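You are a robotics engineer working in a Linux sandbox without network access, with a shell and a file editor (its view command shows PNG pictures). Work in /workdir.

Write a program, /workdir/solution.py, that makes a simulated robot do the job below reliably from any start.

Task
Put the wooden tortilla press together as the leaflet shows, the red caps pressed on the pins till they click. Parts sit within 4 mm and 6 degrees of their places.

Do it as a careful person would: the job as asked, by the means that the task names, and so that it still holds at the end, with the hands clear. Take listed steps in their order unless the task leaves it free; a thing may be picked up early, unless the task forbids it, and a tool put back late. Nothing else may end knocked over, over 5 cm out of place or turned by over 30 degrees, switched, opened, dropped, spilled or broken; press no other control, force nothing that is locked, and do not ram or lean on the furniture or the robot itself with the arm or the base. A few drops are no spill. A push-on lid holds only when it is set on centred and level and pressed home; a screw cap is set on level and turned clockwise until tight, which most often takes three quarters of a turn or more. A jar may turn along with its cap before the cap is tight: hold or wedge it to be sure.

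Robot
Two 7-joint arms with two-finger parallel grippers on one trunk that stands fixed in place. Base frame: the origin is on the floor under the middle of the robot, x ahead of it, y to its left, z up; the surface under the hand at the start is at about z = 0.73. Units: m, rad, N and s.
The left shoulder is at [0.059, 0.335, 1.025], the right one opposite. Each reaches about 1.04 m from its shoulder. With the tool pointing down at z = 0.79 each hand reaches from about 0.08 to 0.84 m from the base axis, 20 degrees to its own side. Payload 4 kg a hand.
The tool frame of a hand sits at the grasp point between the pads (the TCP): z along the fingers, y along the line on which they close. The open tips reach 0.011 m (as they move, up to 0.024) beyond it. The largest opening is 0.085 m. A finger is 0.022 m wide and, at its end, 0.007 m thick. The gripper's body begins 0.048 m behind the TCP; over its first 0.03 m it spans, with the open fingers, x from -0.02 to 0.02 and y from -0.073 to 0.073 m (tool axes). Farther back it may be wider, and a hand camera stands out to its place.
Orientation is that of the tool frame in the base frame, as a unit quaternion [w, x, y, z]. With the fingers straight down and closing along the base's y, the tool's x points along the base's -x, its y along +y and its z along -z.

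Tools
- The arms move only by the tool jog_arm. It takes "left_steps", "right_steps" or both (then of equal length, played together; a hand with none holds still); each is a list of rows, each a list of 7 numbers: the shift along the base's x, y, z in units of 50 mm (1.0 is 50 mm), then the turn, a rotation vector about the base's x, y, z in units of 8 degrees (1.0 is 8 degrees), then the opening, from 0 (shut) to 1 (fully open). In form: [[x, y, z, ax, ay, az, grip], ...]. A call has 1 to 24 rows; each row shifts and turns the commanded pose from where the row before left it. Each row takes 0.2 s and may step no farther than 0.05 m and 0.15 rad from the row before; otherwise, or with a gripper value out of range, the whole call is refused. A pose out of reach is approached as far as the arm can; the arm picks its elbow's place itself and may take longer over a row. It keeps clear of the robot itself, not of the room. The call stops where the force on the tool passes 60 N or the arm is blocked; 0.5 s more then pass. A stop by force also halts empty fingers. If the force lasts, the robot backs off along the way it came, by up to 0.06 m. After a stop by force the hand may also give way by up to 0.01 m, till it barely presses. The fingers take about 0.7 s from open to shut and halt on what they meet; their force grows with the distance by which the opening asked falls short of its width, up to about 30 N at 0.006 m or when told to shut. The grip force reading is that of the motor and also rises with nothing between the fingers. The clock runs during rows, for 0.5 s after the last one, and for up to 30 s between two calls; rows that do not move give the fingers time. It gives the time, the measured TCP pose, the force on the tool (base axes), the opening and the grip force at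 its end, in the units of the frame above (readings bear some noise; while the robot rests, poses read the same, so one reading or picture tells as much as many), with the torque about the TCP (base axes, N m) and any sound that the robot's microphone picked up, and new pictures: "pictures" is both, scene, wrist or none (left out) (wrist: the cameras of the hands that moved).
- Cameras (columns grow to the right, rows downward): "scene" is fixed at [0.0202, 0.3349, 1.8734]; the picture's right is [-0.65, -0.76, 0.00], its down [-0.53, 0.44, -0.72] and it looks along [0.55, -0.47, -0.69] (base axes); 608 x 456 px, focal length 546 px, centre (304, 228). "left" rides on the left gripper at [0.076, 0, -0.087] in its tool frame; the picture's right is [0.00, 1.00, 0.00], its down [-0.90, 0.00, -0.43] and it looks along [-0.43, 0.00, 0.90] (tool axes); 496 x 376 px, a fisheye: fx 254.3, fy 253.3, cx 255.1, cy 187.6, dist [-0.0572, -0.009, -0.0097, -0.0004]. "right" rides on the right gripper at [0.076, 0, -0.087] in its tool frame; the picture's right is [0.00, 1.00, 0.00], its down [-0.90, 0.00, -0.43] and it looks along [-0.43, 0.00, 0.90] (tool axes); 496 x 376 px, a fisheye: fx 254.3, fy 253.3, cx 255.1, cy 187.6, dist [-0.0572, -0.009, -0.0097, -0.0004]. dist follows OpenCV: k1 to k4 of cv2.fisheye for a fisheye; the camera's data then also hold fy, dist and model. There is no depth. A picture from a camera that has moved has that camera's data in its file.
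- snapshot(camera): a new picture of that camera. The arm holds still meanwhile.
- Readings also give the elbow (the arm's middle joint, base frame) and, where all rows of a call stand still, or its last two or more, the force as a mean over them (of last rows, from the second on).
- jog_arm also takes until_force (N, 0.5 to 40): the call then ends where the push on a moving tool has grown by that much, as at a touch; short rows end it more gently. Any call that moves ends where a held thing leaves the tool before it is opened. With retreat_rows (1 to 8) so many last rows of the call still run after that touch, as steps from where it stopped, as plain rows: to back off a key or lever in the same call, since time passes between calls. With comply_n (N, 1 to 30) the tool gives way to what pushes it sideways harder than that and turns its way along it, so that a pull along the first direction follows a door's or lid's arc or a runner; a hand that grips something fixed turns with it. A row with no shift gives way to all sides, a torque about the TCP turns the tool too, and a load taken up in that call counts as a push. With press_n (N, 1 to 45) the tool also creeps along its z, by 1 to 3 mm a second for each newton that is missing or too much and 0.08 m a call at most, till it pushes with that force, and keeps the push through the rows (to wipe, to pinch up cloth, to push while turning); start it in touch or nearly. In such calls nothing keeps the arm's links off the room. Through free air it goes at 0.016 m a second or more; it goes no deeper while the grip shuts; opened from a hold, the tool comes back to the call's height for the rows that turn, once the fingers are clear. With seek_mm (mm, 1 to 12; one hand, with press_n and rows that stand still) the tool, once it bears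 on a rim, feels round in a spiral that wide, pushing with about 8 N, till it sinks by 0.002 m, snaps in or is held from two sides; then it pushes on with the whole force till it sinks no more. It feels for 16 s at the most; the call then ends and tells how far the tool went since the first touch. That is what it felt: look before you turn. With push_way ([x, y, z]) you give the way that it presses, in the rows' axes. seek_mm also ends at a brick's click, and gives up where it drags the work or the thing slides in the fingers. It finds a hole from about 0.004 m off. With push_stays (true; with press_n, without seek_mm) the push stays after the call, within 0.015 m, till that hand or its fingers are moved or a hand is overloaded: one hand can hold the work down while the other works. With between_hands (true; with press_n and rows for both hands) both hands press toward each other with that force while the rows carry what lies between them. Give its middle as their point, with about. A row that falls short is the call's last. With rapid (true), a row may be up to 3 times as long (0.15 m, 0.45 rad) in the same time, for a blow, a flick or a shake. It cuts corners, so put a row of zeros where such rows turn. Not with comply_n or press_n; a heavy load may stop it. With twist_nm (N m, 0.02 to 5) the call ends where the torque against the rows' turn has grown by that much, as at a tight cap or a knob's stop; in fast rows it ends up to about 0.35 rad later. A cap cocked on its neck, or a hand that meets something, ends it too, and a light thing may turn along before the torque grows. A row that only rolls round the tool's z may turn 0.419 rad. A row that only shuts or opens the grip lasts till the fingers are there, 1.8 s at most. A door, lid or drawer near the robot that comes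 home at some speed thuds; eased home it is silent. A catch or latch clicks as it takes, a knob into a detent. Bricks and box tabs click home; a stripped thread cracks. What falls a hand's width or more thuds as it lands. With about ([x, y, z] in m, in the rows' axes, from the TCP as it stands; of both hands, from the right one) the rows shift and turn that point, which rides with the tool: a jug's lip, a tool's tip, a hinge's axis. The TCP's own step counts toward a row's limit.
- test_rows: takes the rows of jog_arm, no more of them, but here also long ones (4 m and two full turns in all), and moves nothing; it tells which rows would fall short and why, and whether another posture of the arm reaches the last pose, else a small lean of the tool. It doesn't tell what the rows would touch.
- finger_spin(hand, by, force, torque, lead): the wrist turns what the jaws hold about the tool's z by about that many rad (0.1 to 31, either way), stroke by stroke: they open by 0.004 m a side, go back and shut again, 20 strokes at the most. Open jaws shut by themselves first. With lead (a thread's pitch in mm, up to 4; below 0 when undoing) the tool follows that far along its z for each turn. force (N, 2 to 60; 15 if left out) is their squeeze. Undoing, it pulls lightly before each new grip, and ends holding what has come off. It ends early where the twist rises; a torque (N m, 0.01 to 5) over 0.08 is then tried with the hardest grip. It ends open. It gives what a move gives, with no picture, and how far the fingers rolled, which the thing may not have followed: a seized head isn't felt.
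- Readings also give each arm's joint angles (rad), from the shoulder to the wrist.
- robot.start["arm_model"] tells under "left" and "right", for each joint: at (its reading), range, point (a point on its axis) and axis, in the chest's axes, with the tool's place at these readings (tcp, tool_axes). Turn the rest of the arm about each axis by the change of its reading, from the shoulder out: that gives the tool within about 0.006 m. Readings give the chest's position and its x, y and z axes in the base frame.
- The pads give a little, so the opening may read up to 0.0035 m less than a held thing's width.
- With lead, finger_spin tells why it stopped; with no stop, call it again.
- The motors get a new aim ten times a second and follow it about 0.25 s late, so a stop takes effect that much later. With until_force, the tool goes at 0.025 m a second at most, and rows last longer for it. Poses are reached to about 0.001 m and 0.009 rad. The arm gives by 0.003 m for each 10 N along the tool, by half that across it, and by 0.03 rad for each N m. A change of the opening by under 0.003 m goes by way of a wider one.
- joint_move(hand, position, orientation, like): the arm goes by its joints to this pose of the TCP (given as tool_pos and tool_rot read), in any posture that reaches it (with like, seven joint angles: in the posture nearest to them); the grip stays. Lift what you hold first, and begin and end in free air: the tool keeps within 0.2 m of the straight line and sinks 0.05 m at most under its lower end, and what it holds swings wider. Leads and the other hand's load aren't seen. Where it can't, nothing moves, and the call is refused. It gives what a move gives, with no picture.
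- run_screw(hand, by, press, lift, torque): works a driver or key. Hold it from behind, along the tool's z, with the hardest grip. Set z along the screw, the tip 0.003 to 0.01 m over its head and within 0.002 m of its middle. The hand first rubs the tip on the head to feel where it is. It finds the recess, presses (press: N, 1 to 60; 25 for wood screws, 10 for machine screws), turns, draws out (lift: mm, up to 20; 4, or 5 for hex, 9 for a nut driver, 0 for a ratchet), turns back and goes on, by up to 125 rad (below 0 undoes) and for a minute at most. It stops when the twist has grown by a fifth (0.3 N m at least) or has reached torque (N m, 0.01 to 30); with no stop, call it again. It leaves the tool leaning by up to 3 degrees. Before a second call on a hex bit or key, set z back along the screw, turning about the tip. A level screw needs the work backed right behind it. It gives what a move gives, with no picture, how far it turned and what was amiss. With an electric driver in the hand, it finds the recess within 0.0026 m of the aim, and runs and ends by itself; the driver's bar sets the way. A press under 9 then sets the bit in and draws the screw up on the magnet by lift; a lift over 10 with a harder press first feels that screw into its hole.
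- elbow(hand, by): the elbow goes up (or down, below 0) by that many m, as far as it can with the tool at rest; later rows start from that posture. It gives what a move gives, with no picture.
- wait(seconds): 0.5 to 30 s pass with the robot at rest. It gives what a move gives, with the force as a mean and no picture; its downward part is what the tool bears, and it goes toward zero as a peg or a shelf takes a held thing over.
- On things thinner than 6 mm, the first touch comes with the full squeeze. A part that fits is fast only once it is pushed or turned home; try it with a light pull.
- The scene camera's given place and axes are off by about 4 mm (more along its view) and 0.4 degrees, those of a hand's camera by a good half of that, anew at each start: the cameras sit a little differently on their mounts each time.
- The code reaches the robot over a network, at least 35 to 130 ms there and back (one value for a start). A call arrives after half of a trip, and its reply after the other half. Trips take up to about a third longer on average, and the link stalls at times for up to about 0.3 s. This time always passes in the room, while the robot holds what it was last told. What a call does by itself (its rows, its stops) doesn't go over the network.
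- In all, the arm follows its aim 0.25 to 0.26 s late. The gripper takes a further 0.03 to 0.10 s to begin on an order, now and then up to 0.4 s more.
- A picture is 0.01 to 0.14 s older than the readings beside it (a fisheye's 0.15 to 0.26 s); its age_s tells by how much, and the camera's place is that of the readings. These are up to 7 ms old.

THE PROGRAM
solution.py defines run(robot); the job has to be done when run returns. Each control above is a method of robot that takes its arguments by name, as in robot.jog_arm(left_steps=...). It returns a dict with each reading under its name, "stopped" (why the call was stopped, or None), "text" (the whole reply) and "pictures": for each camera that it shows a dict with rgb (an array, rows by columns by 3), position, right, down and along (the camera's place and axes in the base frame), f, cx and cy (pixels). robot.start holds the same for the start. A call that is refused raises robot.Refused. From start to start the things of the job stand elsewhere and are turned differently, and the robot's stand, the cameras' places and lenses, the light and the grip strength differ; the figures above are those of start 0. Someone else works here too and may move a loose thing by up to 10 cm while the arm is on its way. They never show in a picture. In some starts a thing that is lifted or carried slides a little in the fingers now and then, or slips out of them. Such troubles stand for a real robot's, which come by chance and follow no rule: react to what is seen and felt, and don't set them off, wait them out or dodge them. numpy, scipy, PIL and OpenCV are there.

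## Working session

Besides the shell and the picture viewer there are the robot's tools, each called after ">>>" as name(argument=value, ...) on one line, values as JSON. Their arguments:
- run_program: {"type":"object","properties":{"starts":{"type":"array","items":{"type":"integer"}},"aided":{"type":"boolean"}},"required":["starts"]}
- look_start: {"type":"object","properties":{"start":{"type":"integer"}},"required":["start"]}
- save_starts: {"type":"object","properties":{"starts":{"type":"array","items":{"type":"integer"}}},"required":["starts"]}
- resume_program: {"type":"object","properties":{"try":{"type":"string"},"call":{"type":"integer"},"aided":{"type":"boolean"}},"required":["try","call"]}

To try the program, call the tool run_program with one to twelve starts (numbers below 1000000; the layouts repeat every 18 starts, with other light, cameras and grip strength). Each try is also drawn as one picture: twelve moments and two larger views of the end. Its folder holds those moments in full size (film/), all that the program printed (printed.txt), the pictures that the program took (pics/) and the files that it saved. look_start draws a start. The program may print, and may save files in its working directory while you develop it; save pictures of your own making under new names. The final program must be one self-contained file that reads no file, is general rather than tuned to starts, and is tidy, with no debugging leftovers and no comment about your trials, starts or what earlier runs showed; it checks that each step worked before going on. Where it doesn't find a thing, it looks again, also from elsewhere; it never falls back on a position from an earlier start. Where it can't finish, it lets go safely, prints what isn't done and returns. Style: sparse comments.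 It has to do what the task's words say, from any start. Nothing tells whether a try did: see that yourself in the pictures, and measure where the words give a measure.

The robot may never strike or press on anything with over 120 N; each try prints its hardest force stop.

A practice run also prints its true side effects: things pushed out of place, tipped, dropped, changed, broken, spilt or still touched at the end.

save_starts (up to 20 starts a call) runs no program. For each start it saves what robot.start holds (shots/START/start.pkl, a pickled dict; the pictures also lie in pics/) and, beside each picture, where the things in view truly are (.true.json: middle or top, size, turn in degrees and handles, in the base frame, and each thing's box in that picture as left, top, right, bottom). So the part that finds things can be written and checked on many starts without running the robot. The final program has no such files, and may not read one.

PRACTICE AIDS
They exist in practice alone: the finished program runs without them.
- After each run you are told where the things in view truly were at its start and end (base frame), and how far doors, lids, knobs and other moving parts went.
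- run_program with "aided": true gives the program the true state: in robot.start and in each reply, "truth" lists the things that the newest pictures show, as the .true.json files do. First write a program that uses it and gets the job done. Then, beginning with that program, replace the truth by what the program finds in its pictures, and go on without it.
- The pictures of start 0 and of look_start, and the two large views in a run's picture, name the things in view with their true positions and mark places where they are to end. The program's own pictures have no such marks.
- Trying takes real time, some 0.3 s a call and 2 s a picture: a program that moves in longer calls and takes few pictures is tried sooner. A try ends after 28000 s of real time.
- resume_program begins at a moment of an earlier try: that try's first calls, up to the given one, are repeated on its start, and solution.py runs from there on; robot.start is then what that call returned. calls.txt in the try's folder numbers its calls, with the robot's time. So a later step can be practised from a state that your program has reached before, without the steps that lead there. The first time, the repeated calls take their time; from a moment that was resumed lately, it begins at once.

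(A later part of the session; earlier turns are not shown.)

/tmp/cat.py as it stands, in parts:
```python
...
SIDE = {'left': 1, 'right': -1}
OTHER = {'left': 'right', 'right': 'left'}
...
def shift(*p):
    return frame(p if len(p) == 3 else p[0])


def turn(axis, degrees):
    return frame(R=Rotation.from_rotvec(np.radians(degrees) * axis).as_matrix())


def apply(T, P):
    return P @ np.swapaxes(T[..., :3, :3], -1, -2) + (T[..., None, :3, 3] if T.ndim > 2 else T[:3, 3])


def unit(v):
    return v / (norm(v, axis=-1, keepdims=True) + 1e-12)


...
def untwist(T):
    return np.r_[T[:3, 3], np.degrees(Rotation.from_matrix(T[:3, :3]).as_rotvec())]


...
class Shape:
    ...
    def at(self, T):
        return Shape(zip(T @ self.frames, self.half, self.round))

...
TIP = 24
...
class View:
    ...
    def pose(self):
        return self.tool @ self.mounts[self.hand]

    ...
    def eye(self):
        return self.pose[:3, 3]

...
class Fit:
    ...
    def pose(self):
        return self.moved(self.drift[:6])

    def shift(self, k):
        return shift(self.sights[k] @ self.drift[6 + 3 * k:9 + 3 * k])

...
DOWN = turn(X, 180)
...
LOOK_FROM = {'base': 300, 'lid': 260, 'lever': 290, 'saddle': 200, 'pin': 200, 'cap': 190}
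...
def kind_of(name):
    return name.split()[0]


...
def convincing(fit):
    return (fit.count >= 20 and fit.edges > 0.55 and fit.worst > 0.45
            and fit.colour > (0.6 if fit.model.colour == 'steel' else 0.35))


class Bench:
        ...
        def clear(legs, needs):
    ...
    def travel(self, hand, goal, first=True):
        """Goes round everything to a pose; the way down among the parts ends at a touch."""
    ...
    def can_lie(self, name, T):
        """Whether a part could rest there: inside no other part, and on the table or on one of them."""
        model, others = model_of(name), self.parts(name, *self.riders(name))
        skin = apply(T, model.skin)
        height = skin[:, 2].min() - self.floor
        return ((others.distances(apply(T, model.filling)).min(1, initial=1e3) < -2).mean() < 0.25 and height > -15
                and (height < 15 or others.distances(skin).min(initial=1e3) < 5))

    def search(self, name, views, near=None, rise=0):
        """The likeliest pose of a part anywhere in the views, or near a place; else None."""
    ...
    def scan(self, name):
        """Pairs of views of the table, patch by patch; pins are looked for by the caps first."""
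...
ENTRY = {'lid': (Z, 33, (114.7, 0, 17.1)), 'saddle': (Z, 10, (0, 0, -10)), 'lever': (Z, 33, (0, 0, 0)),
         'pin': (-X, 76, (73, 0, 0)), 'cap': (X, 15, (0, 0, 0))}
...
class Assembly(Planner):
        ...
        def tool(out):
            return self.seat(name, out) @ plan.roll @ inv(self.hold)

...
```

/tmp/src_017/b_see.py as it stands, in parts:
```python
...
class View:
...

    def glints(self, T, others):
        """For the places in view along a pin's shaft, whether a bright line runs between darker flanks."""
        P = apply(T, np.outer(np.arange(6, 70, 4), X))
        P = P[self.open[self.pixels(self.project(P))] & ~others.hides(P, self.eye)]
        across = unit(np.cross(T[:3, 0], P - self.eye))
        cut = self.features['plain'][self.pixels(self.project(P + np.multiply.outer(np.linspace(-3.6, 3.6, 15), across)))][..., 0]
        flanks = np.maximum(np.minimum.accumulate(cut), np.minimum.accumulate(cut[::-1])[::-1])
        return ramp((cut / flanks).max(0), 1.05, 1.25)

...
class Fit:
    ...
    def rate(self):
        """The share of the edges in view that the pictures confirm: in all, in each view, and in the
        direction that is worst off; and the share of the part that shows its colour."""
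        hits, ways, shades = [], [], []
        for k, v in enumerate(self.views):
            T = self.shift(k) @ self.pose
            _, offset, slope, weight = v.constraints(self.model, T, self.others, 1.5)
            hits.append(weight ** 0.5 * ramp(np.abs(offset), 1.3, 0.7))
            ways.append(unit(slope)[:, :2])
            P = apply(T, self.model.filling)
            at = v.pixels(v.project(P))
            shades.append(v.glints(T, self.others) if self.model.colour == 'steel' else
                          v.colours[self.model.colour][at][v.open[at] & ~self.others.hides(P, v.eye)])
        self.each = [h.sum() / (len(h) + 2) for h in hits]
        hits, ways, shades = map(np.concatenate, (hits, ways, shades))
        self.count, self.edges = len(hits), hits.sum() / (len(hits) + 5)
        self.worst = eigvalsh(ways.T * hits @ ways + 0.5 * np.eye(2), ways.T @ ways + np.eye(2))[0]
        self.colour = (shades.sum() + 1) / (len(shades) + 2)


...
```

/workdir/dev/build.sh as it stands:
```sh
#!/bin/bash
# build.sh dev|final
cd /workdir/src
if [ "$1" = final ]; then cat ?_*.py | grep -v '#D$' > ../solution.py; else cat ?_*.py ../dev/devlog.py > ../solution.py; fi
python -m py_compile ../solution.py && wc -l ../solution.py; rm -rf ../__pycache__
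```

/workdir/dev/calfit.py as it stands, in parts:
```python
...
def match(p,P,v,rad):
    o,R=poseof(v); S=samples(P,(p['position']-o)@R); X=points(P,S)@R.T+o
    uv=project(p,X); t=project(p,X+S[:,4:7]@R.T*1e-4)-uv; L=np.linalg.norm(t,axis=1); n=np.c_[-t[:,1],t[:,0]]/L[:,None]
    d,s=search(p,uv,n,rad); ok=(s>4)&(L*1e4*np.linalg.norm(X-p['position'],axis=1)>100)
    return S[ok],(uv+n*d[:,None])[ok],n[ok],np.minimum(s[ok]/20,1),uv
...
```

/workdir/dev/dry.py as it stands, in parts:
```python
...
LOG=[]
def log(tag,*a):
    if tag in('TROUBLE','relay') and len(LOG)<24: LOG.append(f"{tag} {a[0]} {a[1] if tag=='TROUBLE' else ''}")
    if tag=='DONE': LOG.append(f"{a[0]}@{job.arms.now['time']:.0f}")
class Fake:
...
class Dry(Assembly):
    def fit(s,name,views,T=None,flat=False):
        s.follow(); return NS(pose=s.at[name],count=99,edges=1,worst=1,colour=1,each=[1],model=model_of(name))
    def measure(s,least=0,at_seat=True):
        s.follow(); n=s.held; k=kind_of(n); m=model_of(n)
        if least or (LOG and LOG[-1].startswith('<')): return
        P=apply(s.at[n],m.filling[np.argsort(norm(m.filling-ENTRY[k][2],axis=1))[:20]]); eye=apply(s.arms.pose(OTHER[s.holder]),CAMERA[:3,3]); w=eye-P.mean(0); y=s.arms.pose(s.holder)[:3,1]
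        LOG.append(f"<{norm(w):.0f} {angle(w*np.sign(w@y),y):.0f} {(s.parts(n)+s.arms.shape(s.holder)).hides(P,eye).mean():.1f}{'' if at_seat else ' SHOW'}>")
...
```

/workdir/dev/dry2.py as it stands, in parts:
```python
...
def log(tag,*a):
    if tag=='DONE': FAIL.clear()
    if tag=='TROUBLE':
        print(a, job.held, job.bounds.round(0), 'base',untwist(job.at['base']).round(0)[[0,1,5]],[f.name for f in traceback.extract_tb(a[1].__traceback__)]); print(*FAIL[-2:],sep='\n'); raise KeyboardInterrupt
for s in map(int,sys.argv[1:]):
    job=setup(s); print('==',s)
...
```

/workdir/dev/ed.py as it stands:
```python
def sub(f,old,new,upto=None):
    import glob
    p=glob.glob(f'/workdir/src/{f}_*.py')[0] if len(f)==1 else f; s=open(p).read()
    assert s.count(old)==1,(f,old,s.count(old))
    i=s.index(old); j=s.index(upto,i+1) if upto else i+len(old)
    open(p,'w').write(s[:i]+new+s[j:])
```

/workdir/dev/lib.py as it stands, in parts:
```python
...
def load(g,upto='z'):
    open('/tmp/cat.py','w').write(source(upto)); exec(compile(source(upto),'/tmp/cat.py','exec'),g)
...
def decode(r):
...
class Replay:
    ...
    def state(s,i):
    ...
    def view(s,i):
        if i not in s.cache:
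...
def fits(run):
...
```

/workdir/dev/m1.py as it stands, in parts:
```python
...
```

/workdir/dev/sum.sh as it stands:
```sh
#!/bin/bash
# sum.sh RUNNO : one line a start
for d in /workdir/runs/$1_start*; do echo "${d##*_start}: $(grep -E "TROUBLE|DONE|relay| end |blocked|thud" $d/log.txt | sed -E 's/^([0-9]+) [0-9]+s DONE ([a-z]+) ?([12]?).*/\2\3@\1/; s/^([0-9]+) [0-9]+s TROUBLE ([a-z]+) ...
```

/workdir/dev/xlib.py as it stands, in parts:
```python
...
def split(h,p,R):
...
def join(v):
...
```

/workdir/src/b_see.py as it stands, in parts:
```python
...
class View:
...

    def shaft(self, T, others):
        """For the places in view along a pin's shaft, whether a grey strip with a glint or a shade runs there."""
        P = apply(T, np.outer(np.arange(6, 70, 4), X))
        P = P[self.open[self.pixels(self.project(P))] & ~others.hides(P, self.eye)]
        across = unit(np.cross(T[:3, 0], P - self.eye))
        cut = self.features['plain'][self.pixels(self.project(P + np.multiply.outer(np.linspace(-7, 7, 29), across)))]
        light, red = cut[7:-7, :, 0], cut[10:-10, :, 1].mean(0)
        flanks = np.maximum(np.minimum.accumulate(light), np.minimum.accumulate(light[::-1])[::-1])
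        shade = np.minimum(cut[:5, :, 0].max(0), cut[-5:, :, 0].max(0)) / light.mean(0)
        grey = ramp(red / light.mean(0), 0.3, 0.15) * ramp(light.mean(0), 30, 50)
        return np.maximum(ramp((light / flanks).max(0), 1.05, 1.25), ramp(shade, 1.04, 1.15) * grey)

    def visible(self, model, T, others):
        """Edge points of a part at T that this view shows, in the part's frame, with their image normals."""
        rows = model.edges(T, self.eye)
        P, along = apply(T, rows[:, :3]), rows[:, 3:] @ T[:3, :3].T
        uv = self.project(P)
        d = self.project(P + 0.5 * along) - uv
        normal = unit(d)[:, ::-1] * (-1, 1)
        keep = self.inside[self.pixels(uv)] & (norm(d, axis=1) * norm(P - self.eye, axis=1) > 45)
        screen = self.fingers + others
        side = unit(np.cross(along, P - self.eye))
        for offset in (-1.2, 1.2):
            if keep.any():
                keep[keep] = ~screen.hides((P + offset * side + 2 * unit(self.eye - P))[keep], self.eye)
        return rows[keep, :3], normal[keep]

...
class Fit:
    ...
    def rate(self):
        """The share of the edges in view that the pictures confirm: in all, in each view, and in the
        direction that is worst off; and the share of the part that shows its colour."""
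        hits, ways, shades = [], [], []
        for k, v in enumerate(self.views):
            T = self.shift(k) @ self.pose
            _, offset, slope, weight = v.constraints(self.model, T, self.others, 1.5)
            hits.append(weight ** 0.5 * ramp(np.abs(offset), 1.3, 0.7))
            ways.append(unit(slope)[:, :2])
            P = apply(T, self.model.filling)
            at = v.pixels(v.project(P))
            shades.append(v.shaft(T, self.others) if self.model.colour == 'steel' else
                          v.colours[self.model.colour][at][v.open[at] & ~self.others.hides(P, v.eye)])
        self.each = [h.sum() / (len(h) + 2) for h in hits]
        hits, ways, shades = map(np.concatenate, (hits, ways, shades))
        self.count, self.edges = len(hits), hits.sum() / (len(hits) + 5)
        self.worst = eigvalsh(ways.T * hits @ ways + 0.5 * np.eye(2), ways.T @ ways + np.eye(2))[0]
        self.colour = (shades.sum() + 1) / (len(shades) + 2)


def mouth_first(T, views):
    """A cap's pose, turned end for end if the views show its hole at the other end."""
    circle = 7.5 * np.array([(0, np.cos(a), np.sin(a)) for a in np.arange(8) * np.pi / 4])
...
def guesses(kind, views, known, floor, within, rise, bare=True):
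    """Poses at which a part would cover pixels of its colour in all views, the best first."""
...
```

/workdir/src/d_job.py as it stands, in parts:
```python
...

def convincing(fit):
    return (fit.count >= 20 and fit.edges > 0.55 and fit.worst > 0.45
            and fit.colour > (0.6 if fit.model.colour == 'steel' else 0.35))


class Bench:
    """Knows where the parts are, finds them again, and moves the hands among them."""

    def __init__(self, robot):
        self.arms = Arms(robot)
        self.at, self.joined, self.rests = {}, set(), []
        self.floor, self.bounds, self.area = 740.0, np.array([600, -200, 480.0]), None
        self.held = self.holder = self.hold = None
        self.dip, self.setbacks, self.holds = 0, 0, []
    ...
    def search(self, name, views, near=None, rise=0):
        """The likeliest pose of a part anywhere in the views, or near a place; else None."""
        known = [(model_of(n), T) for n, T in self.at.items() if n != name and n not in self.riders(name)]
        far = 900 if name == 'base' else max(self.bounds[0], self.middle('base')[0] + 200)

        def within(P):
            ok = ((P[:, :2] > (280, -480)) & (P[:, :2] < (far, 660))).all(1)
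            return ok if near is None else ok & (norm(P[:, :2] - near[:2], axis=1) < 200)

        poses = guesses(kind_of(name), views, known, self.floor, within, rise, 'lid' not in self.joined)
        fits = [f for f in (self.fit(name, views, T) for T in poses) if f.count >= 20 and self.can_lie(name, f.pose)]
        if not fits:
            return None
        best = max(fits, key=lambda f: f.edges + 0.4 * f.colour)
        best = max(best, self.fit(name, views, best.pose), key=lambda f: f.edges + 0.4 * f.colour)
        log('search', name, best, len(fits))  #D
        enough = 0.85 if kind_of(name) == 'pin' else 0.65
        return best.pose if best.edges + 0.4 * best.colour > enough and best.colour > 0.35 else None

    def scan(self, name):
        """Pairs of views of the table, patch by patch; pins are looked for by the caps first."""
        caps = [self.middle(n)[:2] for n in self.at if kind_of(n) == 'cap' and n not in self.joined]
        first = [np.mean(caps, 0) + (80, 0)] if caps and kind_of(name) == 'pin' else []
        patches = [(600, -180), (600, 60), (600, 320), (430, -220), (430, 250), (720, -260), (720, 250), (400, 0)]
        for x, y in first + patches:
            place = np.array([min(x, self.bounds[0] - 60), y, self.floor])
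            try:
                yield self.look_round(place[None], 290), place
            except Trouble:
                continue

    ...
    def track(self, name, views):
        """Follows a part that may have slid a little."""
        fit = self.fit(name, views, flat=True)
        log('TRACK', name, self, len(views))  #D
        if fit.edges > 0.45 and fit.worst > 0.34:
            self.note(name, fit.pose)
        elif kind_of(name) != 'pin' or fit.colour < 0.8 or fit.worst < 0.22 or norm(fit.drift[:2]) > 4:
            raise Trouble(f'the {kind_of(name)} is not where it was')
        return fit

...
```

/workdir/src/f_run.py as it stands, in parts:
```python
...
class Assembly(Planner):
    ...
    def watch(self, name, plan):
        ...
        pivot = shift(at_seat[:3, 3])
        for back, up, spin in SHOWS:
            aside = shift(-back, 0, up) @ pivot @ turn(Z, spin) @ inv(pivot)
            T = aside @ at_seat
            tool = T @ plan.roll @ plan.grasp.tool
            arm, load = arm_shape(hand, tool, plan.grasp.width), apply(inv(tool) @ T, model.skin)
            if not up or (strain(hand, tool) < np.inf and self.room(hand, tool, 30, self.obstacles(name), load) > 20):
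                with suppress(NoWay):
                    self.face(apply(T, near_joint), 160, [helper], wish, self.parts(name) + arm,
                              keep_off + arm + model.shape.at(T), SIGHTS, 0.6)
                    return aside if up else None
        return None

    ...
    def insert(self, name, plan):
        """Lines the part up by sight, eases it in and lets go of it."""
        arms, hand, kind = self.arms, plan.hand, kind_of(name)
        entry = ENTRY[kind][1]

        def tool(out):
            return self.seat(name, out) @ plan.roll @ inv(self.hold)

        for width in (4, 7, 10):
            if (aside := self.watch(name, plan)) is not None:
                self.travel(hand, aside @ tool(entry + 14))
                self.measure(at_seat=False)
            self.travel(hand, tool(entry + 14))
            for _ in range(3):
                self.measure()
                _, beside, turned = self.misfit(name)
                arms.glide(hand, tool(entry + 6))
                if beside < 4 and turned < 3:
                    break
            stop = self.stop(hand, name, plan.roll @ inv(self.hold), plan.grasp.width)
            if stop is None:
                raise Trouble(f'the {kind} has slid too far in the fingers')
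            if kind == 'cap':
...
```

```bash
cd /workdir; python - <<'E'
exec(open('/workdir/dev/ed.py').read())
sub('f','near_joint), 160, [helper]','near_joint), 0.8 * LOOK_FROM[kind_of(name)], [helper]')
sub('f','''        for width in (4, 7, 10):
            if (aside''','''        self.travel(hand, tool(entry + 14))
        for width in (4, 7, 10):
            if (aside''')
sub('f','''                self.measure(at_seat=False)
            self.travel(hand, tool(entry + 14))
''','''                self.measure(at_seat=False)
                self.travel(hand, tool(entry + 14))
''')
E
export OMP_NUM_THREADS=1; (python dev/dry.py 6 8 14 13 7  > /tmp/d1.txt 2>&1 &) ; timeout 575 python dev/dry.py 9 1 17 0 12 > /tmp/d2.txt 2>&1; sleep 25; cat /tmp/d1.txt /tmp/d2.txt | sed -E 's/survey@[0-9]+//; s/\[.*\]//; s/ (lid|pin .|cap 1|saddle|lever)@[0-9]+//g'
```

```text
6 cpu 65 calls 201   <208 36 0.0> <272 43 0.2 SHOW> <198 62 0.0> <208 39 0.5> <232 39 0.0> <208 25 0.1> <198 38 0.0> cap 2@526
8 cpu 47 calls 207   relay lid  <208 25 0.0> <272 43 0.2 SHOW> <198 58 0.0> <208 50 0.3> <232 36 0.0> <160 40 0.1> <198 38 0.0> cap 2@539
14 cpu 109 calls 218   <208 15 0.0> <160 37 0.2> <258 47 0.0> <208 33 0.2> <232 35 0.0> <208 43 0.1> <258 44 0.0> cap 2@589
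9 cpu 45 calls 202   <208 25 0.0> <272 43 0.2 SHOW> <258 52 0.1> <161 43 0.1> <232 38 0.0> <160 40 0.1> <198 38 0.0> cap 2@500
1 cpu 61 calls 212   <208 35 0.0> <208 37 0.1> <152 42 0.0> <208 65 0.1> <232 37 0.0> <208 37 0.1> <198 40 0.0> cap 2@571
17 cpu 48 calls 194   <208 38 0.0> <272 46 0.1> <258 51 0.0> <209 27 0.5> <232 33 0.0> <208 34 0.1> <198 49 0.0> cap 2@510
0 cpu 39 calls 187   <208 30 0.0> <272 46 0.3> <198 53 0.0> <208 41 0.5> <232 41 0.0> <208 33 0.1> <198 43 0.0> cap 2@473
12 cpu 39 calls 199   <208 26 0.0> <208 45 0.4> <258 63 0.0> <208 53 0.0> <232 33 0.0> <208 33 0.1> <198 51 0.0> cap 2@511
```

```bash
cd /workdir; cat > dev/s1.py <<'E'
# re-runs pin searches on recorded view pairs
exec(open('/workdir/dev/lib.py').read()); load(globals(),'f')
OUT=[]
def log(tag,*a):
    if tag=='search': OUT.append(a[1])
for run,lo,hi in (('017_start124',261,356),('017_start48',298,356),('017_start110',240,330),('017_start123',171,300)):
    Rp=Replay(globals(),run); calls=[int(l.split()[0]) for l in open(f'/workdir/runs/{run}/log.txt') if ' search pin' in l and lo<=int(l.split()[0])<=hi]; res=[]
    for i in calls[:12]:
        views=[Rp.view(j) for j in [s for s in Rp.snaps if s<=i][-2:]]
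        S=[f for f in fits(run) if f[1]<=i][-1][3]; job=Assembly(type('R',(),{'start':decode(Rp.R[0][2])}))
        for k,v in S.items(): setattr(job,k,v)
        job.held=None; name='pin 2' if 'pin 1' in job.joined else 'pin 1'; job.at.pop(name,None); OUT.clear()
        near=[v.eye+v.pose[:3,:3]@unit(np.array([0,-.2,1]))*(742-v.eye[2])/(v.pose[:3,:3]@unit(np.array([0,-.2,1])))[2] for v in views][0]
        T=job.search(name,views,near,60)
        if OUT:
            f=OUT[0]; c=apply(f.pose,26*X); d=min([norm(np.array(t['centre'])*1e3-c) for j in range(i-12,i+1) for t in Rp.R[j][2].get('truth') or [] if 'pin' in t['name'].split()[-1]]+[999])
            res.append(f"{i}:e{f.edges:.2f} w{f.worst:.2f} c{f.colour:.2f} m{min(f.each):.2f} d{d:.0f}{'*' if T is not None else ''}")
    print(run,*res,sep=' | ',flush=True)
E
OMP_NUM_THREADS=1 python dev/s1.py
```

```text
017_start124 | 275:e0.67 w0.65 c0.45 m0.61 d1* | 280:e0.63 w0.46 c0.81 m0.57 d10* | 287:e0.43 w0.22 c0.57 m0.36 d178 | 294:e0.33 w0.30 c0.28 m0.33 d324 | 300:e0.72 w0.62 c0.24 m0.68 d3 | 311:e0.70 w0.63 c0.59 m0.61 d2* | 321:e0.41 w0.13 c0.89 m0.29 d226 | 327:e0.69 w0.63 c0.78 m0.69 d1* | 332:e0.57 w0.36 c0.37 m0.45 d11 | 337:e0.66 w0.56 c0.47 m0.65 d9 | 344:e0.51 w0.28 c0.87 m0.41 d113* | 349:e0.62 w0.55 c0.19 m0.34 d15
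017_start48 | 304:e0.30 w0.23 c0.26 m0.27 d243 | 313:e0.34 w0.29 c0.45 m0.29 d229 | 318:e0.48 w0.36 c0.68 m0.31 d20 | 324:e0.54 w0.32 c0.80 m0.52 d10* | 330:e0.48 w0.44 c0.36 m0.45 d311 | 335:e0.34 w0.17 c0.25 m0.32 d227 | 341:e0.42 w0.38 c0.57 m0.31 d227 | 349:e0.57 w0.46 c0.69 m0.56 d8 | 355:e0.40 w0.39 c0.22 m0.00 d309
017_start110 | 255:e0.34 w0.33 c0.29 m0.27 d144 | 262:e0.41 w0.35 c0.07 m0.41 d106 | 267:e0.75 w0.68 c0.78 m0.71 d1* | 282:e0.67 w0.69 c0.72 m0.63 d3* | 288:e0.70 w0.66 c0.78 m0.42 d2* | 293:e0.48 w0.33 c0.24 m0.39 d24 | 300:e0.75 w0.76 c0.69 m0.65 d3*
017_start123 | 202:e0.77 w0.76 c0.75 m0.72 d1* | 208:e0.70 w0.66 c0.87 m0.63 d4* | 221:e0.67 w0.62 c0.56 m0.66 d2* | 227:e0.57 w0.52 c0.97 m0.49 d4* | 232:e0.59 w0.39 c0.81 m0.58 d11* | 238:e0.64 w0.64 c0.65 m0.61 d6* | 244:e0.77 w0.70 c0.70 m0.76 d1* | 249:e0.36 w0.33 c0.45 m0.12 d33 | 256:e0.33 w0.23 c0.06 m0.33 d407 | 262:e0.28 w0.13 c0.22 m0.27 d335 | 270:e0.67 w0.56 c0.84 m0.62 d2* | 279:e0.38 w0.28 c0.31 m0.26 d232
```

```bash
cd /workdir; python - <<'E'
exec(open('/workdir/dev/ed.py').read())
old=open('/workdir/dev/old/src_017/b_see.py').read()
sub('b','    def shaft(self',old[old.index('    def glints(self'):old.index('    def visible(self')],upto='    def visible(self')
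sub('b','v.shaft(T, self.others)','v.glints(T, self.others)')
sub('b','''        self.colour = (shades.sum() + 1) / (len(shades) + 2)
''','''        self.colour = (shades.sum() + 1) / (len(shades) + 2)
        if self.model.colour == 'steel':
            self.colour = 0.5 + 0.4 * self.colour  # from many sides a pin shows no glint at all
        self.score = self.edges + 0.4 * self.colour
''')
sub('d','''def convincing(fit):''','''def convincing(fit):
    return fit.count >= 20 and fit.edges > 0.55 and fit.worst > 0.45 and fit.colour > 0.35 and fit.score > 0.84


''',upto='class Bench')
sub('d','''        poses = guesses(kind_of(name), views''','''        poses = [T for up in {0, rise} for T in guesses(kind_of(name), views, known, self.floor, within, up, 'lid' not in self.joined)]
        fits = [f for f in (self.fit(name, views, T) for T in poses) if f.count >= 20 and self.can_lie(name, f.pose)]
        if not fits:
            return None
        best = max(fits, key=lambda f: f.score)
        best = max(best, self.fit(name, views, best.pose), key=lambda f: f.score)
        log('search', name, best, len(fits))  #D
        return best.pose if best.score > (0.77 if kind_of(name) == 'pin' else 0.65) and best.colour > 0.35 else None

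''',upto='    def scan(self')
sub('d',"fit.colour < 0.8 or fit.worst","fit.colour < 0.82 or fit.worst")
sub('dev/dry.py','colour=1,','colour=1,score=1.4,')
E
cat runs/01[67]_start*/log.txt | grep -B1 " located " | grep " fit " | grep -v "pin" | sed -E 's/.* fit ([a-z]+).* e([0-9.]+) w([0-9.]+) c([0-9.]+).*/\1 \2 \3 \4/' | awk '{s=$2+0.4*$4; print $1, s, $2,$4}' | sort -k2 -n | head -4
OMP_NUM_THREADS=1 python dev/s1.py; cat /tmp/d1.txt | tail -2 | cut -c1-250
```

```text
lever 0.886 0.61 0.69
lever 0.906 0.57 0.84
lever 0.976 0.64 0.84
lever 1.008 0.78 0.57
017_start124 | 275:e0.67 w0.65 c0.59 m0.61 d2* | 280:e0.64 w0.58 c0.70 m0.63 d1* | 287:e0.54 w0.20 c0.51 m0.43 d180 | 294:e0.38 w0.31 c0.60 m0.33 d232 | 300:e0.73 w0.65 c0.57 m0.69 d2* | 311:e0.69 w0.61 c0.65 m0.60 d2* | 321:e0.42 w0.14 c0.51 m0.32 d205 | 327:e0.68 w0.65 c0.64 m0.67 d3* | 332:e0.66 w0.55 c0.51 m0.55 d1* | 337:e0.69 w0.67 c0.55 m0.67 d0* | 344:e0.60 w0.39 c0.52 m0.60 d310* | 349:e0.63 w0.57 c0.54 m0.39 d16*
017_start48 | 304:e0.40 w0.41 c0.56 m0.39 d228 | 313:e0.34 w0.23 c0.53 m0.27 d220 | 318:e0.58 w0.53 c0.65 m0.51 d3* | 324:e0.59 w0.49 c0.66 m0.55 d2* | 330:e0.47 w0.41 c0.53 m0.40 d329 | 335:e0.35 w0.15 c0.55 m0.29 d16 | 341:e0.42 w0.37 c0.58 m0.32 d227 | 349:e0.56 w0.42 c0.52 m0.48 d5 | 355:e0.45 w0.36 c0.57 m0.00 d121
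017_start110 | 255:e0.44 w0.42 c0.53 m0.36 d192 | 262:e0.40 w0.34 c0.52 m0.36 d137 | 267:e0.76 w0.67 c0.73 m0.70 d1* | 282:e0.69 w0.71 c0.80 m0.63 d4* | 288:e0.53 w0.51 c0.72 m0.50 d24* | 293:e0.56 w0.47 c0.53 m0.44 d15 | 300:e0.78 w0.78 c0.78 m0.72 d2*
017_start123 | 202:e0.66 w0.58 c0.69 m0.52 d8* | 208:e0.70 w0.64 c0.85 m0.63 d6* | 221:e0.67 w0.62 c0.73 m0.66 d2* | 227:e0.57 w0.55 c0.87 m0.47 d2* | 232:e0.69 w0.65 c0.79 m0.68 d13* | 238:e0.64 w0.63 c0.71 m0.59 d4* | 244:e0.77 w0.69 c0.68 m0.74 d1* | 249:e0.46 w0.39 c0.70 m0.39 d71 | 256:e0.35 w0.33 c0.53 m0.30 d407 | 262:e0.34 w0.27 c0.52 m0.26 d323 | 270:e0.69 w0.57 c0.84 m0.66 d1* | 279:e0.38 w0.25 c0.52 m0.25 d17
13 cpu 46 calls 212 [1.27 2.45 1.67 2.85] survey@45 <208 26 0.0> lid@90 <208 46 0.3> pin 1@146 <258 48 0.0> cap 1@215 <208 50 0.3> saddle@281 TROUBLE lever the left hand has no clear way <232 38 0.0> lever@400 <208 32 0.1> pin 2@463 <198 51 0.0> cap 
7 cpu 45 calls 213 [1.31 2.34 1.61 2.95] survey@46 <208 26 0.0> lid@101 <272 45 0.1> pin 1@215 <198 53 0.0> cap 1@284 <208 51 0.3> saddle@327 <232 41 0.0> lever@399 <208 43 0.1> pin 2@467 <198 38 0.0> cap 2@553
```

```bash
cd /workdir; python - <<'E'
exec(open('/workdir/dev/ed.py').read())
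sub('d','''    return fit.count >= 20 and fit.edges > 0.55 and fit.worst > 0.45 and fit.colour > 0.35 and fit.score > 0.84
''','''    return (fit.count >= 20 and fit.edges > 0.55 and fit.worst > 0.45
            and (fit.score > 0.84 if fit.model.colour == 'steel' else fit.colour > 0.35))
''')
sub('dev/dry.py','''    if tag=='DONE':''','''    if tag=='TROUBLE':
        import traceback; LOG.append('/'.join(f.name for f in traceback.extract_tb(a[1].__traceback__)[1:])+str([untwist(job.arms.pose(h)@DOWN).round().tolist() for h in SIDE]))
    if tag=='DONE':''')
sub('dev/dry.py','[:500]','[:700]')
E
dev/build.sh dev; OMP_NUM_THREADS=1 python dev/dry.py 13
```

```text
1783 ../solution.py
13 cpu 52 calls 194 [1.27 2.15 1.67 2.85] survey@45 <208 26 0.0> lid@90 <208 46 0.3> pin 1@153 <258 48 0.0> cap 1@222 <208 50 0.3> saddle@289 <232 33 0.0> lever@350 <208 32 0.1> pin 2@413 <198 51 0.0> cap 2@489
```

>>> run_program(starts=[109,110,123,124,48,66,125,9], aided=true)

```text
start 109: the program ran to its end; ended at 864 s after 355 calls; force stops 0; side effects: none; picture: runs/018_start109/film.png
truly, at the start (base frame, m): wooden press base middle [0.491, 0.09, 0.796], turned 2.0 degrees; wooden press lid middle [0.53, 0.411, 0.765], turned 38.0 degrees; iron saddle middle [0.641, 0.2, 0.752], turned 119.0 degrees; dark press lever middle [0.617, -0.096, 0.762], turned -89.0 degrees; hinge pin middle [0.703, -0.211, 0.762], turned -4.0 degrees; hinge pin middle [0.643, -0.212, 0.762], turned -4.0 degrees; red pin cap middle [0.572, -0.212, 0.762], turned 1.0 degrees; red pin cap middle [0.512, -0.213, 0.762], turned 1.0 degrees; white prep board middle [0.612, 0.049, 0.746], turned -89.0 degrees; dial middle [0.54, -0.66, 0.948], turned to 0.0 degrees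 (shut 0.0, open 355.0); kitchen timer middle [0.54, -0.66, 0.917], turned -100.0 degrees
truly, at the end (base frame, m): wooden press base middle [0.491, 0.09, 0.796], turned 2.0 degrees; wooden press lid middle [0.491, 0.117, 0.791], turned 1.0 degrees; iron saddle middle [0.491, 0.105, 0.812], turned -179.0 degrees; dark press lever middle [0.491, 0.092, 0.834], turned 2.0 degrees; hinge pin middle [0.484, 0.205, 0.785], turned 66.0 degrees; hinge pin middle [0.49, -0.025, 0.834], turned 70.0 degrees; red pin cap middle [0.537, -0.023, 0.835], turned 83.0 degrees; red pin cap middle [0.532, 0.207, 0.786], turned 90.0 degrees; dial middle [0.54, -0.66, 0.948], turned to 0.0 degrees (shut 0.0, open 355.0); kitchen timer middle [0.54, -0.66, 0.917], turned -100.0 degrees
truly, parts that move: dial turns from 0 (shut) to 355 (open) degrees: 0 at the start, 0 to 0 on the way, 0 at the end

start 110: the program ran to its end; ended at 807 s after 357 calls; force stops 0; side effects: none; picture: runs/018_start110/film.png
truly, at the start (base frame, m): wooden press base middle [0.61, 0.128, 0.797], turned -90.0 degrees; wooden press lid middle [0.658, 0.474, 0.765], turned -14.0 degrees; iron saddle middle [0.639, 0.27, 0.752], turned 16.0 degrees; dark press lever middle [0.558, 0.0, 0.762], turned -88.0 degrees; hinge pin middle [0.697, -0.133, 0.762], turned -5.0 degrees; hinge pin middle [0.637, -0.134, 0.762], turned -5.0 degrees; red pin cap middle [0.566, -0.132, 0.762], turned 0.0 degrees; red pin cap middle [0.506, -0.132, 0.762], turned 0.0 degrees; white prep board middle [0.61, 0.128, 0.746], turned -90.0 degrees; dial middle [0.54, -0.51, 0.948], turned to 0.0 degrees (shut 0.0, open 355.0); kitchen timer middle [0.54, -0.51, 0.917], turned -100.0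 degrees
truly, at the end (base frame, m): wooden press base middle [0.61, 0.128, 0.797], turned -90.0 degrees; wooden press lid middle [0.637, 0.129, 0.793], turned -90.0 degrees; iron saddle middle [0.626, 0.128, 0.814], turned -90.0 degrees; dark press lever middle [0.612, 0.128, 0.836], turned -90.0 degrees; hinge pin middle [0.725, 0.133, 0.787], turned -180.0 degrees; red pin cap middle [0.725, 0.085, 0.787], turned 0.0 degrees; red pin cap middle [0.496, 0.084, 0.836], turned 0.0 degrees; dial middle [0.54, -0.51, 0.948], turned to 0.0 degrees (shut 0.0, open 355.0); kitchen timer middle [0.54, -0.51, 0.917], turned -100.0 degrees
truly, parts that move: dial turns from 0 (shut) to 355 (open) degrees: 0 at the start, 0 to 0 on the way, 0 at the end; kitchen scale tare button slides from 0 (shut) to 2 (open) mm: -0 at the start, -0 to -0 on the way, -0 at the end

start 123: the program ran to its end; ended at 744 s after 326 calls; force stops 0; side effects: none; picture: runs/018_start123/film.png
truly, at the start (base frame, m): wooden press base middle [0.664, 0.127, 0.797], turned -91.0 degrees; wooden press lid middle [0.605, 0.42, 0.765], turned 104.0 degrees; iron saddle middle [0.671, 0.276, 0.752], turned -80.0 degrees; dark press lever middle [0.698, -0.022, 0.762], turned -93.0 degrees; hinge pin middle [0.746, -0.136, 0.762], turned -6.0 degrees; hinge pin middle [0.686, -0.135, 0.762], turned -6.0 degrees; red pin cap middle [0.615, -0.132, 0.762], turned -1.0 degrees; red pin cap middle [0.555, -0.132, 0.762], turned -1.0 degrees; white prep board middle [0.664, 0.127, 0.746], turned -91.0 degrees; dial middle [0.59, -0.56, 0.948], turned to 0.0 degrees (shut 0.0, open 355.0); kitchen timer middle [0.59, -0.56, 0.917], turned -100.0 degrees
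truly, at the end (base frame, m): wooden press base middle [0.664, 0.127, 0.797], turned -91.0 degrees; wooden press lid middle [0.691, 0.126, 0.793], turned -91.0 degrees; iron saddle middle [0.68, 0.126, 0.814], turned -91.0 degrees; dark press lever middle [0.666, 0.127, 0.836], turned -90.0 degrees; hinge pin middle [0.779, 0.129, 0.787], turned 179.0 degrees; hinge pin middle [0.55, 0.132, 0.836], turned -1.0 degrees; red pin cap middle [0.779, 0.082, 0.787], turned -1.0 degrees; red pin cap middle [0.549, 0.085, 0.836], turned -1.0 degrees; dial middle [0.59, -0.56, 0.948], turned to 0.0 degrees (shut 0.0, open 355.0); kitchen timer middle [0.59, -0.56, 0.917], turned -100.0 degrees
truly, parts that move: dial turns from 0 (shut) to 355 (open) degrees: 0 at the start, 0 to 0 on the way, 0 at the end

start 124: the program ran to its end; ended at 654 s after 287 calls; force stops 0; side effects: none; picture: runs/018_start124/film.png
truly, at the start (base frame, m): wooden press base middle [0.664, 0.022, 0.797], turned -91.0 degrees; wooden press lid middle [0.621, 0.34, 0.765], turned -148.0 degrees; iron saddle middle [0.53, 0.17, 0.752], turned -173.0 degrees; dark press lever middle [0.494, -0.151, 0.754], turned 70.0 degrees; hinge pin middle [0.743, -0.242, 0.762], turned -7.0 degrees; hinge pin middle [0.683, -0.241, 0.762], turned -7.0 degrees; red pin cap middle [0.613, -0.237, 0.762], turned -1.0 degrees; red pin cap middle [0.553, -0.236, 0.762], turned -1.0 degrees; white prep board middle [0.664, 0.022, 0.746], turned -91.0 degrees
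truly, at the end (base frame, m): wooden press base middle [0.664, 0.022, 0.797], turned -91.0 degrees; wooden press lid middle [0.691, 0.022, 0.793], turned -91.0 degrees; iron saddle middle [0.68, 0.022, 0.814], turned 89.0 degrees; dark press lever middle [0.666, 0.021, 0.836], turned -91.0 degrees; hinge pin middle [0.549, 0.028, 0.836], turned 179.0 degrees; hinge pin middle [0.779, 0.023, 0.787], turned -1.0 degrees; red pin cap middle [0.778, -0.024, 0.787], turned -1.0 degrees; red pin cap middle [0.548, -0.019, 0.836], turned -1.0 degrees
truly, parts that move: dial turns from 0 (shut) to 355 (open) degrees: 0 at the start, 0 to 0 on the way, 0 at the end

start 48: the program ran to its end; ended at 737 s after 331 calls; force stops 0; side effects: none; picture: runs/018_start48/film.png
truly, at the start (base frame, m): wooden press base middle [0.607, 0.064, 0.797], turned -90.0 degrees; wooden press lid middle [0.521, 0.359, 0.765], turned 60.0 degrees; iron saddle middle [0.701, 0.181, 0.752], turned -98.0 degrees; dark press lever middle [0.61, -0.081, 0.762], turned -90.0 degrees; hinge pin middle [0.693, -0.197, 0.762], turned -5.0 degrees; hinge pin middle [0.633, -0.198, 0.762], turned -5.0 degrees; red pin cap middle [0.563, -0.196, 0.762], turned 0.0 degrees; red pin cap middle [0.503, -0.196, 0.762], turned 0.0 degrees; white prep board middle [0.607, 0.064, 0.746], turned -90.0 degrees; dial middle [0.54, -0.61, 0.948], turned to 0.0 degrees (shut 0.0, open 355.0); kitchen timer middle [0.54, -0.61, 0.917], turned -100.0 degrees
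truly, at the end (base frame, m): wooden press base middle [0.607, 0.064, 0.797], turned -90.0 degrees; wooden press lid middle [0.634, 0.064, 0.793], turned -90.0 degrees; iron saddle middle [0.622, 0.064, 0.814], turned -90.0 degrees; dark press lever middle [0.609, 0.064, 0.836], turned -89.0 degrees; hinge pin middle [0.722, 0.07, 0.787], turned 0.0 degrees; hinge pin middle [0.492, 0.067, 0.836], turned -180.0 degrees; red pin cap middle [0.722, 0.022, 0.787], turned 0.0 degrees; red pin cap middle [0.492, 0.02, 0.836], turned 0.0 degrees; dial middle [0.54, -0.61, 0.948], turned to 0.0 degrees (shut 0.0, open 355.0); kitchen timer middle [0.54, -0.61, 0.917], turned -100.0 degrees
truly, parts that move: dial turns from 0 (shut) to 355 (open) degrees: 0 at the start, 0 to 0 on the way, 0 at the end

start 66: the program ran to its end; ended at 787 s after 344 calls; force stops 0; side effects: none; picture: runs/018_start66/film.png
truly, at the start (base frame, m): wooden press base middle [0.607, 0.064, 0.797], turned -90.0 degrees; wooden press lid middle [0.521, 0.359, 0.765], turned 60.0 degrees; iron saddle middle [0.701, 0.181, 0.752], turned -98.0 degrees; dark press lever middle [0.61, -0.081, 0.762], turned -90.0 degrees; hinge pin middle [0.693, -0.197, 0.762], turned -5.0 degrees; hinge pin middle [0.633, -0.198, 0.762], turned -5.0 degrees; red pin cap middle [0.563, -0.196, 0.762], turned 0.0 degrees; red pin cap middle [0.503, -0.196, 0.762], turned 0.0 degrees; dial middle [0.54, -0.61, 0.948], turned to 0.0 degrees (shut 0.0, open 355.0); white prep board middle [0.607, 0.064, 0.746], turned -90.0 degrees; kitchen timer middle [0.54, -0.61, 0.917], turned -100.0 degrees
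truly, at the end (base frame, m): wooden press base middle [0.607, 0.064, 0.797], turned -90.0 degrees; wooden press lid middle [0.634, 0.064, 0.793], turned -90.0 degrees; iron saddle middle [0.623, 0.064, 0.814], turned 90.0 degrees; dark press lever middle [0.609, 0.065, 0.836], turned -90.0 degrees; hinge pin middle [0.722, 0.069, 0.787], turned 0.0 degrees; hinge pin middle [0.492, 0.068, 0.836], turned -176.0 degrees; red pin cap middle [0.722, 0.021, 0.787], turned 0.0 degrees; red pin cap middle [0.492, 0.02, 0.836], turned 0.0 degrees; dial middle [0.54, -0.61, 0.948], turned to 0.0 degrees (shut 0.0, open 355.0); kitchen timer middle [0.54, -0.61, 0.917], turned -100.0 degrees
truly, parts that move: dial turns from 0 (shut) to 355 (open) degrees: 0 at the start, 0 to 0 on the way, 0 at the end

start 125: the program ran to its end; ended at 732 s after 306 calls; force stops 0; side effects: none; picture: runs/018_start125/film.png
truly, at the start (base frame, m): wooden press base middle [0.601, 0.075, 0.797], turned -93.0 degrees; wooden press lid middle [0.511, 0.32, 0.765], turned -18.0 degrees; iron saddle middle [0.67, 0.198, 0.752], turned -60.0 degrees; dark press lever middle [0.596, -0.07, 0.762], turned -93.0 degrees; hinge pin middle [0.673, -0.191, 0.762], turned -8.0 degrees; hinge pin middle [0.613, -0.188, 0.762], turned -8.0 degrees; red pin cap middle [0.542, -0.182, 0.762], turned -3.0 degrees; red pin cap middle [0.482, -0.179, 0.762], turned -3.0 degrees; white prep board middle [0.601, 0.075, 0.746], turned -93.0 degrees; dial middle [0.54, -0.61, 0.948], turned to 0.0 degrees (shut 0.0, open 355.0)
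truly, at the end (base frame, m): wooden press base middle [0.601, 0.075, 0.797], turned -93.0 degrees; wooden press lid middle [0.628, 0.073, 0.793], turned -93.0 degrees; iron saddle middle [0.616, 0.073, 0.814], turned -93.0 degrees; dark press lever middle [0.602, 0.074, 0.836], turned -93.0 degrees; hinge pin middle [0.717, 0.073, 0.787], turned 177.0 degrees; hinge pin middle [0.487, 0.085, 0.836], turned 177.0 degrees; red pin cap middle [0.714, 0.026, 0.787], turned -3.0 degrees; red pin cap middle [0.484, 0.037, 0.836], turned -3.0 degrees; dial middle [0.54, -0.61, 0.948], turned to 0.0 degrees (shut 0.0, open 355.0); kitchen timer middle [0.54, -0.61, 0.917], turned -100.0 degrees
truly, parts that move: dial turns from 0 (shut) to 355 (open) degrees: 0 at the start, 0 to 0 on the way, 0 at the end

start 9: the program ran to its end; ended at 701 s after 323 calls; force stops 0; side effects: none; picture: runs/018_start9/film.png
truly, at the start (base frame, m): wooden press base middle [0.702, -0.05, 0.797], turned -91.0 degrees; wooden press lid middle [0.701, 0.263, 0.765], turned -132.0 degrees; iron saddle middle [0.752, 0.074, 0.752], turned -81.0 degrees; dark press lever middle [0.702, -0.195, 0.762], turned -91.0 degrees; hinge pin middle [0.784, -0.313, 0.762], turned -6.0 degrees; hinge pin middle [0.724, -0.312, 0.762], turned -6.0 degrees; red pin cap middle [0.653, -0.309, 0.762], turned -1.0 degrees; red pin cap middle [0.593, -0.308, 0.762], turned -1.0 degrees; dial middle [0.64, -0.71, 0.948], turned to 0.0 degrees (shut 0.0, open 355.0); kitchen timer middle [0.64, -0.71, 0.917], turned -100.0 degrees; white prep board middle [0.702, -0.05, 0.746], turned -91.0 degrees
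truly, at the end (base frame, m): wooden press base middle [0.702, -0.05, 0.797], turned -91.0 degrees; wooden press lid middle [0.729, -0.05, 0.793], turned -91.0 degrees; iron saddle middle [0.718, -0.049, 0.814], turned -91.0 degrees; dark press lever middle [0.704, -0.051, 0.836], turned -91.0 degrees; hinge pin middle [0.817, -0.047, 0.787], turned -1.0 degrees; hinge pin middle [0.587, -0.044, 0.836], turned -1.0 degrees; red pin cap middle [0.817, -0.095, 0.787], turned -1.0 degrees; red pin cap middle [0.587, -0.092, 0.836], turned -1.0 degrees
truly, parts that move: dial turns from 0 (shut) to 355 (open) degrees: 0 at the start, 0 to 0 on the way, 0 at the end
```

```bash
cd /workdir; dev/sum.sh 018; cat runs/018_start*/printed.txt | head
```

```text
109: lid@59 pin1@118 cap1@161 saddle@194 [218 lever moved] lever@268 pin2@313 cap2@347 END 864s 
110: [41 it slipped out of fingers] lid@88 pin1@153 cap1@195 saddle@227 lever@263 pin2@305 cap2@352 END 807s 
123: lid@62 pin1@119 cap1@161 saddle@197 lever@231 pin2@280 cap2@322 END 744s 
124: lid@61 pin1@104 cap1@142 saddle@173 lever@207 pin2@247 cap2@284 END 654s 
125: lid@61 pin1@111 cap1@150 saddle@185 lever@218 pin2@259 cap2@301 END 732s 
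48: lid@55 pin1@107 cap1@140 saddle@169 lever@227 pin2@275 cap2@327 END 737s 
66: lid@58 pin1@105 cap1@138 saddle@171 198 473s ! jog_arm  ['heard: thud'] [198 it slipped out of fingers] lever@255 pin2@301 cap2@340 END 787s 
9: lid@60 pin1@109 cap1@156 saddle@193 lever@227 pin2@271 cap2@320 END 701s 
```

```bash
cd /workdir; cat > dev/m3.py <<'E'
# per measure: slide found and error left, tool axes
exec(open('/workdir/dev/m1.py').read().split("if __name__")[0])
import re
for d in sorted(glob.glob(f'/workdir/runs/{sys.argv[1]}_start*')):
    run=d.split('/')[-1]; L=open(d+'/log.txt').read().split('\n'); out=[]; groups={}
    for l in L:
        m=re.match(r'(\d+) \d+s inhand (\w+) ?\d? n(\d+) e([\d.]+) w\S+ c\S+ each\[(.*?)\] .*pitch (\S+) .*ERR\((.*?)\).*\[(.*)\]',l)
        if m and m[2] in sys.argv[2:]: groups.setdefault(int(m[1]),[]).append(m)
    for i,G in groups.items():
        b=G[0]
        for g in G[1:]:
            if float(g[4])>float(b[4])+.04: b=g
        dr=eval(b[8]); e=norm(eval(b[7])); ea=eval(b[5])
        out.append(f"{i}{b[2][:3]}:{e:.1f}|{ea[0]:.1f},{ea[1]:.1f}"+(f"<{dr[0]:.0f},{dr[2]:.0f},{dr[4]:.0f}>" if norm(dr)>2.5 else ''))
    print(run[9:],*out)
E
python dev/m3.py 018 pin cap; grep -c "sank" runs/018_start*/log.txt | sed 's/.*start//; s/.log.txt//' | tr '\n' ' '
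```

```text
109 105pin:1.3|0.7,0.8 144cap:1.3|0.8,0.8 300pin:0.7|0.8,0.8 334cap:1.3|0.7,0.9
110 131pin:1.4|0.6,0.8 182cap:2.3|0.7,0.8 292pin:1.3|0.7,0.6 335cap:1.8|0.7,0.8
123 104pin:1.7|0.7,0.6 146cap:1.5|0.8,0.9 267pin:1.7|0.6,0.8 303cap:1.0|0.8,0.9<0,-3,1>
124 91pin:0.6|0.6,0.7 127cap:1.2|0.7,0.8 234pin:0.5|0.7,0.8 268cap:1.4|0.7,0.8
125 97pin:0.5|0.7,0.7 135cap:1.3|0.8,0.9 246pin:1.7|0.7,0.6 285cap:1.3|0.8,0.9
48 94pin:1.3|0.7,0.8 127cap:2.1|0.9,0.8 262pin:1.9|0.7,0.7 310cap:2.5|0.8,0.8<-0,-4,1>
66 91pin:1.6|0.7,0.8 125cap:0.9|0.7,0.8 288pin:2.0|0.7,0.7 324cap:1.2|0.7,0.8
9 93pin:2.8|0.8,0.8 96pin:2.5|0.7,0.6 141cap:2.6|0.8,0.9 258pin:1.6|0.7,0.8 303cap:1.9|0.8,0.8
109:0 110:0 123:0 124:0 125:0 48:1 66:0 9:0 
```

```bash
cd /workdir; cat > dev/m4.py <<'E'
# does measure() get the hold back from a prior that has slid?
exec(open('/workdir/dev/lib.py').read()); load(globals(),'f')
def log(*a): pass
res={}; rg=np.random.default_rng(1)
for d in sorted(glob.glob(f'/workdir/runs/{sys.argv[1]}_start*')):
    run=d.split('/')[-1]; Rp=Replay(globals(),run); seen=set()
    for tag,i,name,st,side in fits(run):
        k=name.split()[0]
        if tag!='MEASURE' or k not in sys.argv[2:] or name in seen: continue
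        seen.add(name); job=Assembly(type('R',(),{'start':decode(Rp.R[0][2])})); job.arms=Rp.arms
        V={v.hand:v for v in (Rp.view(i-1),Rp.view(i))}; V[OTHER[st['holder']]].tool=side; Rp.state(i)
        job.arms=type('A',(),{'view':staticmethod(lambda h:V[h]),'pose':staticmethod(Rp.arms.pose)})
        def go(h0):
            for a,b in st.items(): setattr(job,a,b)
            job.hold=h0; job.holds=[h0]
            try: job.measure(at_seat=False)
            except Trouble: return None
            return job.hold
        ref=go(st['holds'][-1]); J=np.array(ENTRY[k][2],float); G=shift(0,0,TIP-8); out=[]
        if ref is None: continue
        for a in (-12,-6,-3,3,6,12):
            h=go(G@shift(rg.normal(0,2.5),0,rg.normal(0,2.5))@turn(Y,a*(0.6 if k in('lid','lever') else 1))@inv(G)@ref)
            out.append(np.nan if h is None else norm(apply(h,J)-apply(ref,J)))
        res.setdefault(k,[]).extend(out)
        if not np.max(out)<2.5: print(run[9:],i,name,np.round(out,1),flush=True)
for k,v in res.items(): v=np.array(v); print(k,len(v),'median',np.nanmedian(v).round(2),'>2.5',(v>2.5).sum(),'>5',(v>5).sum(),'none',np.isnan(v).sum())
E
export OMP_NUM_THREADS=1; python dev/m4.py 018 lid lever saddle > /tmp/d1.txt 2>&1 & python dev/m4.py 018 pin cap; wait; cat /tmp/d1.txt
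```

```text
110 131 pin 1 [2.4 1.  1.7 1.1 1.2 5. ]
110 182 cap 1 [2.2 1.3 1.2 0.2 0.9 2.6]
110 292 pin 2 [1.1 0.3 0.1 3.2 3.6 3.1]
123 104 pin 1 [7.5 6.6 6.7 7.3 7.9 8. ]
124 91 pin 1 [0.7 2.9 1.7 2.4 0.5 1.1]
125 97 pin 1 [1.2 0.5 1.4 2.4 0.6 3.4]
125 246 pin 2 [3.1 0.5 1.3 1.5 0.3 1.3]
48 94 pin 1 [0.4 0.3 2.3 0.3 0.2 4.3]
48 127 cap 1 [3.4 0.5 0.8 0.6 0.2 0.2]
66 288 pin 2 [0.4 1.3 1.9 0.3 3.  1.5]
9 93 pin 1 [6.4 1.4 2.9 1.9 0.9 1. ]
9 303 cap 2 [1.2 0.4 0.3 0.2 0.2 3.1]
pin 96 median 1.05 >2.5 17 >5 8 none 0
cap 96 median 0.8 >2.5 3 >5 0 none 0
109 259 lever [0.3 0.3 0.7 4.6 2.3 1.3]
123 222 lever [0.7 2.7 1.5 0.6 2.2 0.5]
124 166 saddle [0.5 0.1 2.6 1.  0.6 0.3]
124 198 lever [1.1 0.7 0.9 1.4 2.9 0.5]
48 201 lever [1.1 3.2 1.2 1.7 1.  1.3]
66 237 lever [0.8 1.9 3.7 2.7 0.3 0.5]
9 218 lever [1.9 3.3 1.1 1.7 2.3 0.7]
lid 48 median 0.7 >2.5 0 >5 0 none 0
saddle 48 median 0.62 >2.5 1 >5 0 none 0
lever 48 median 1.2 >2.5 7 >5 0 none 0
```

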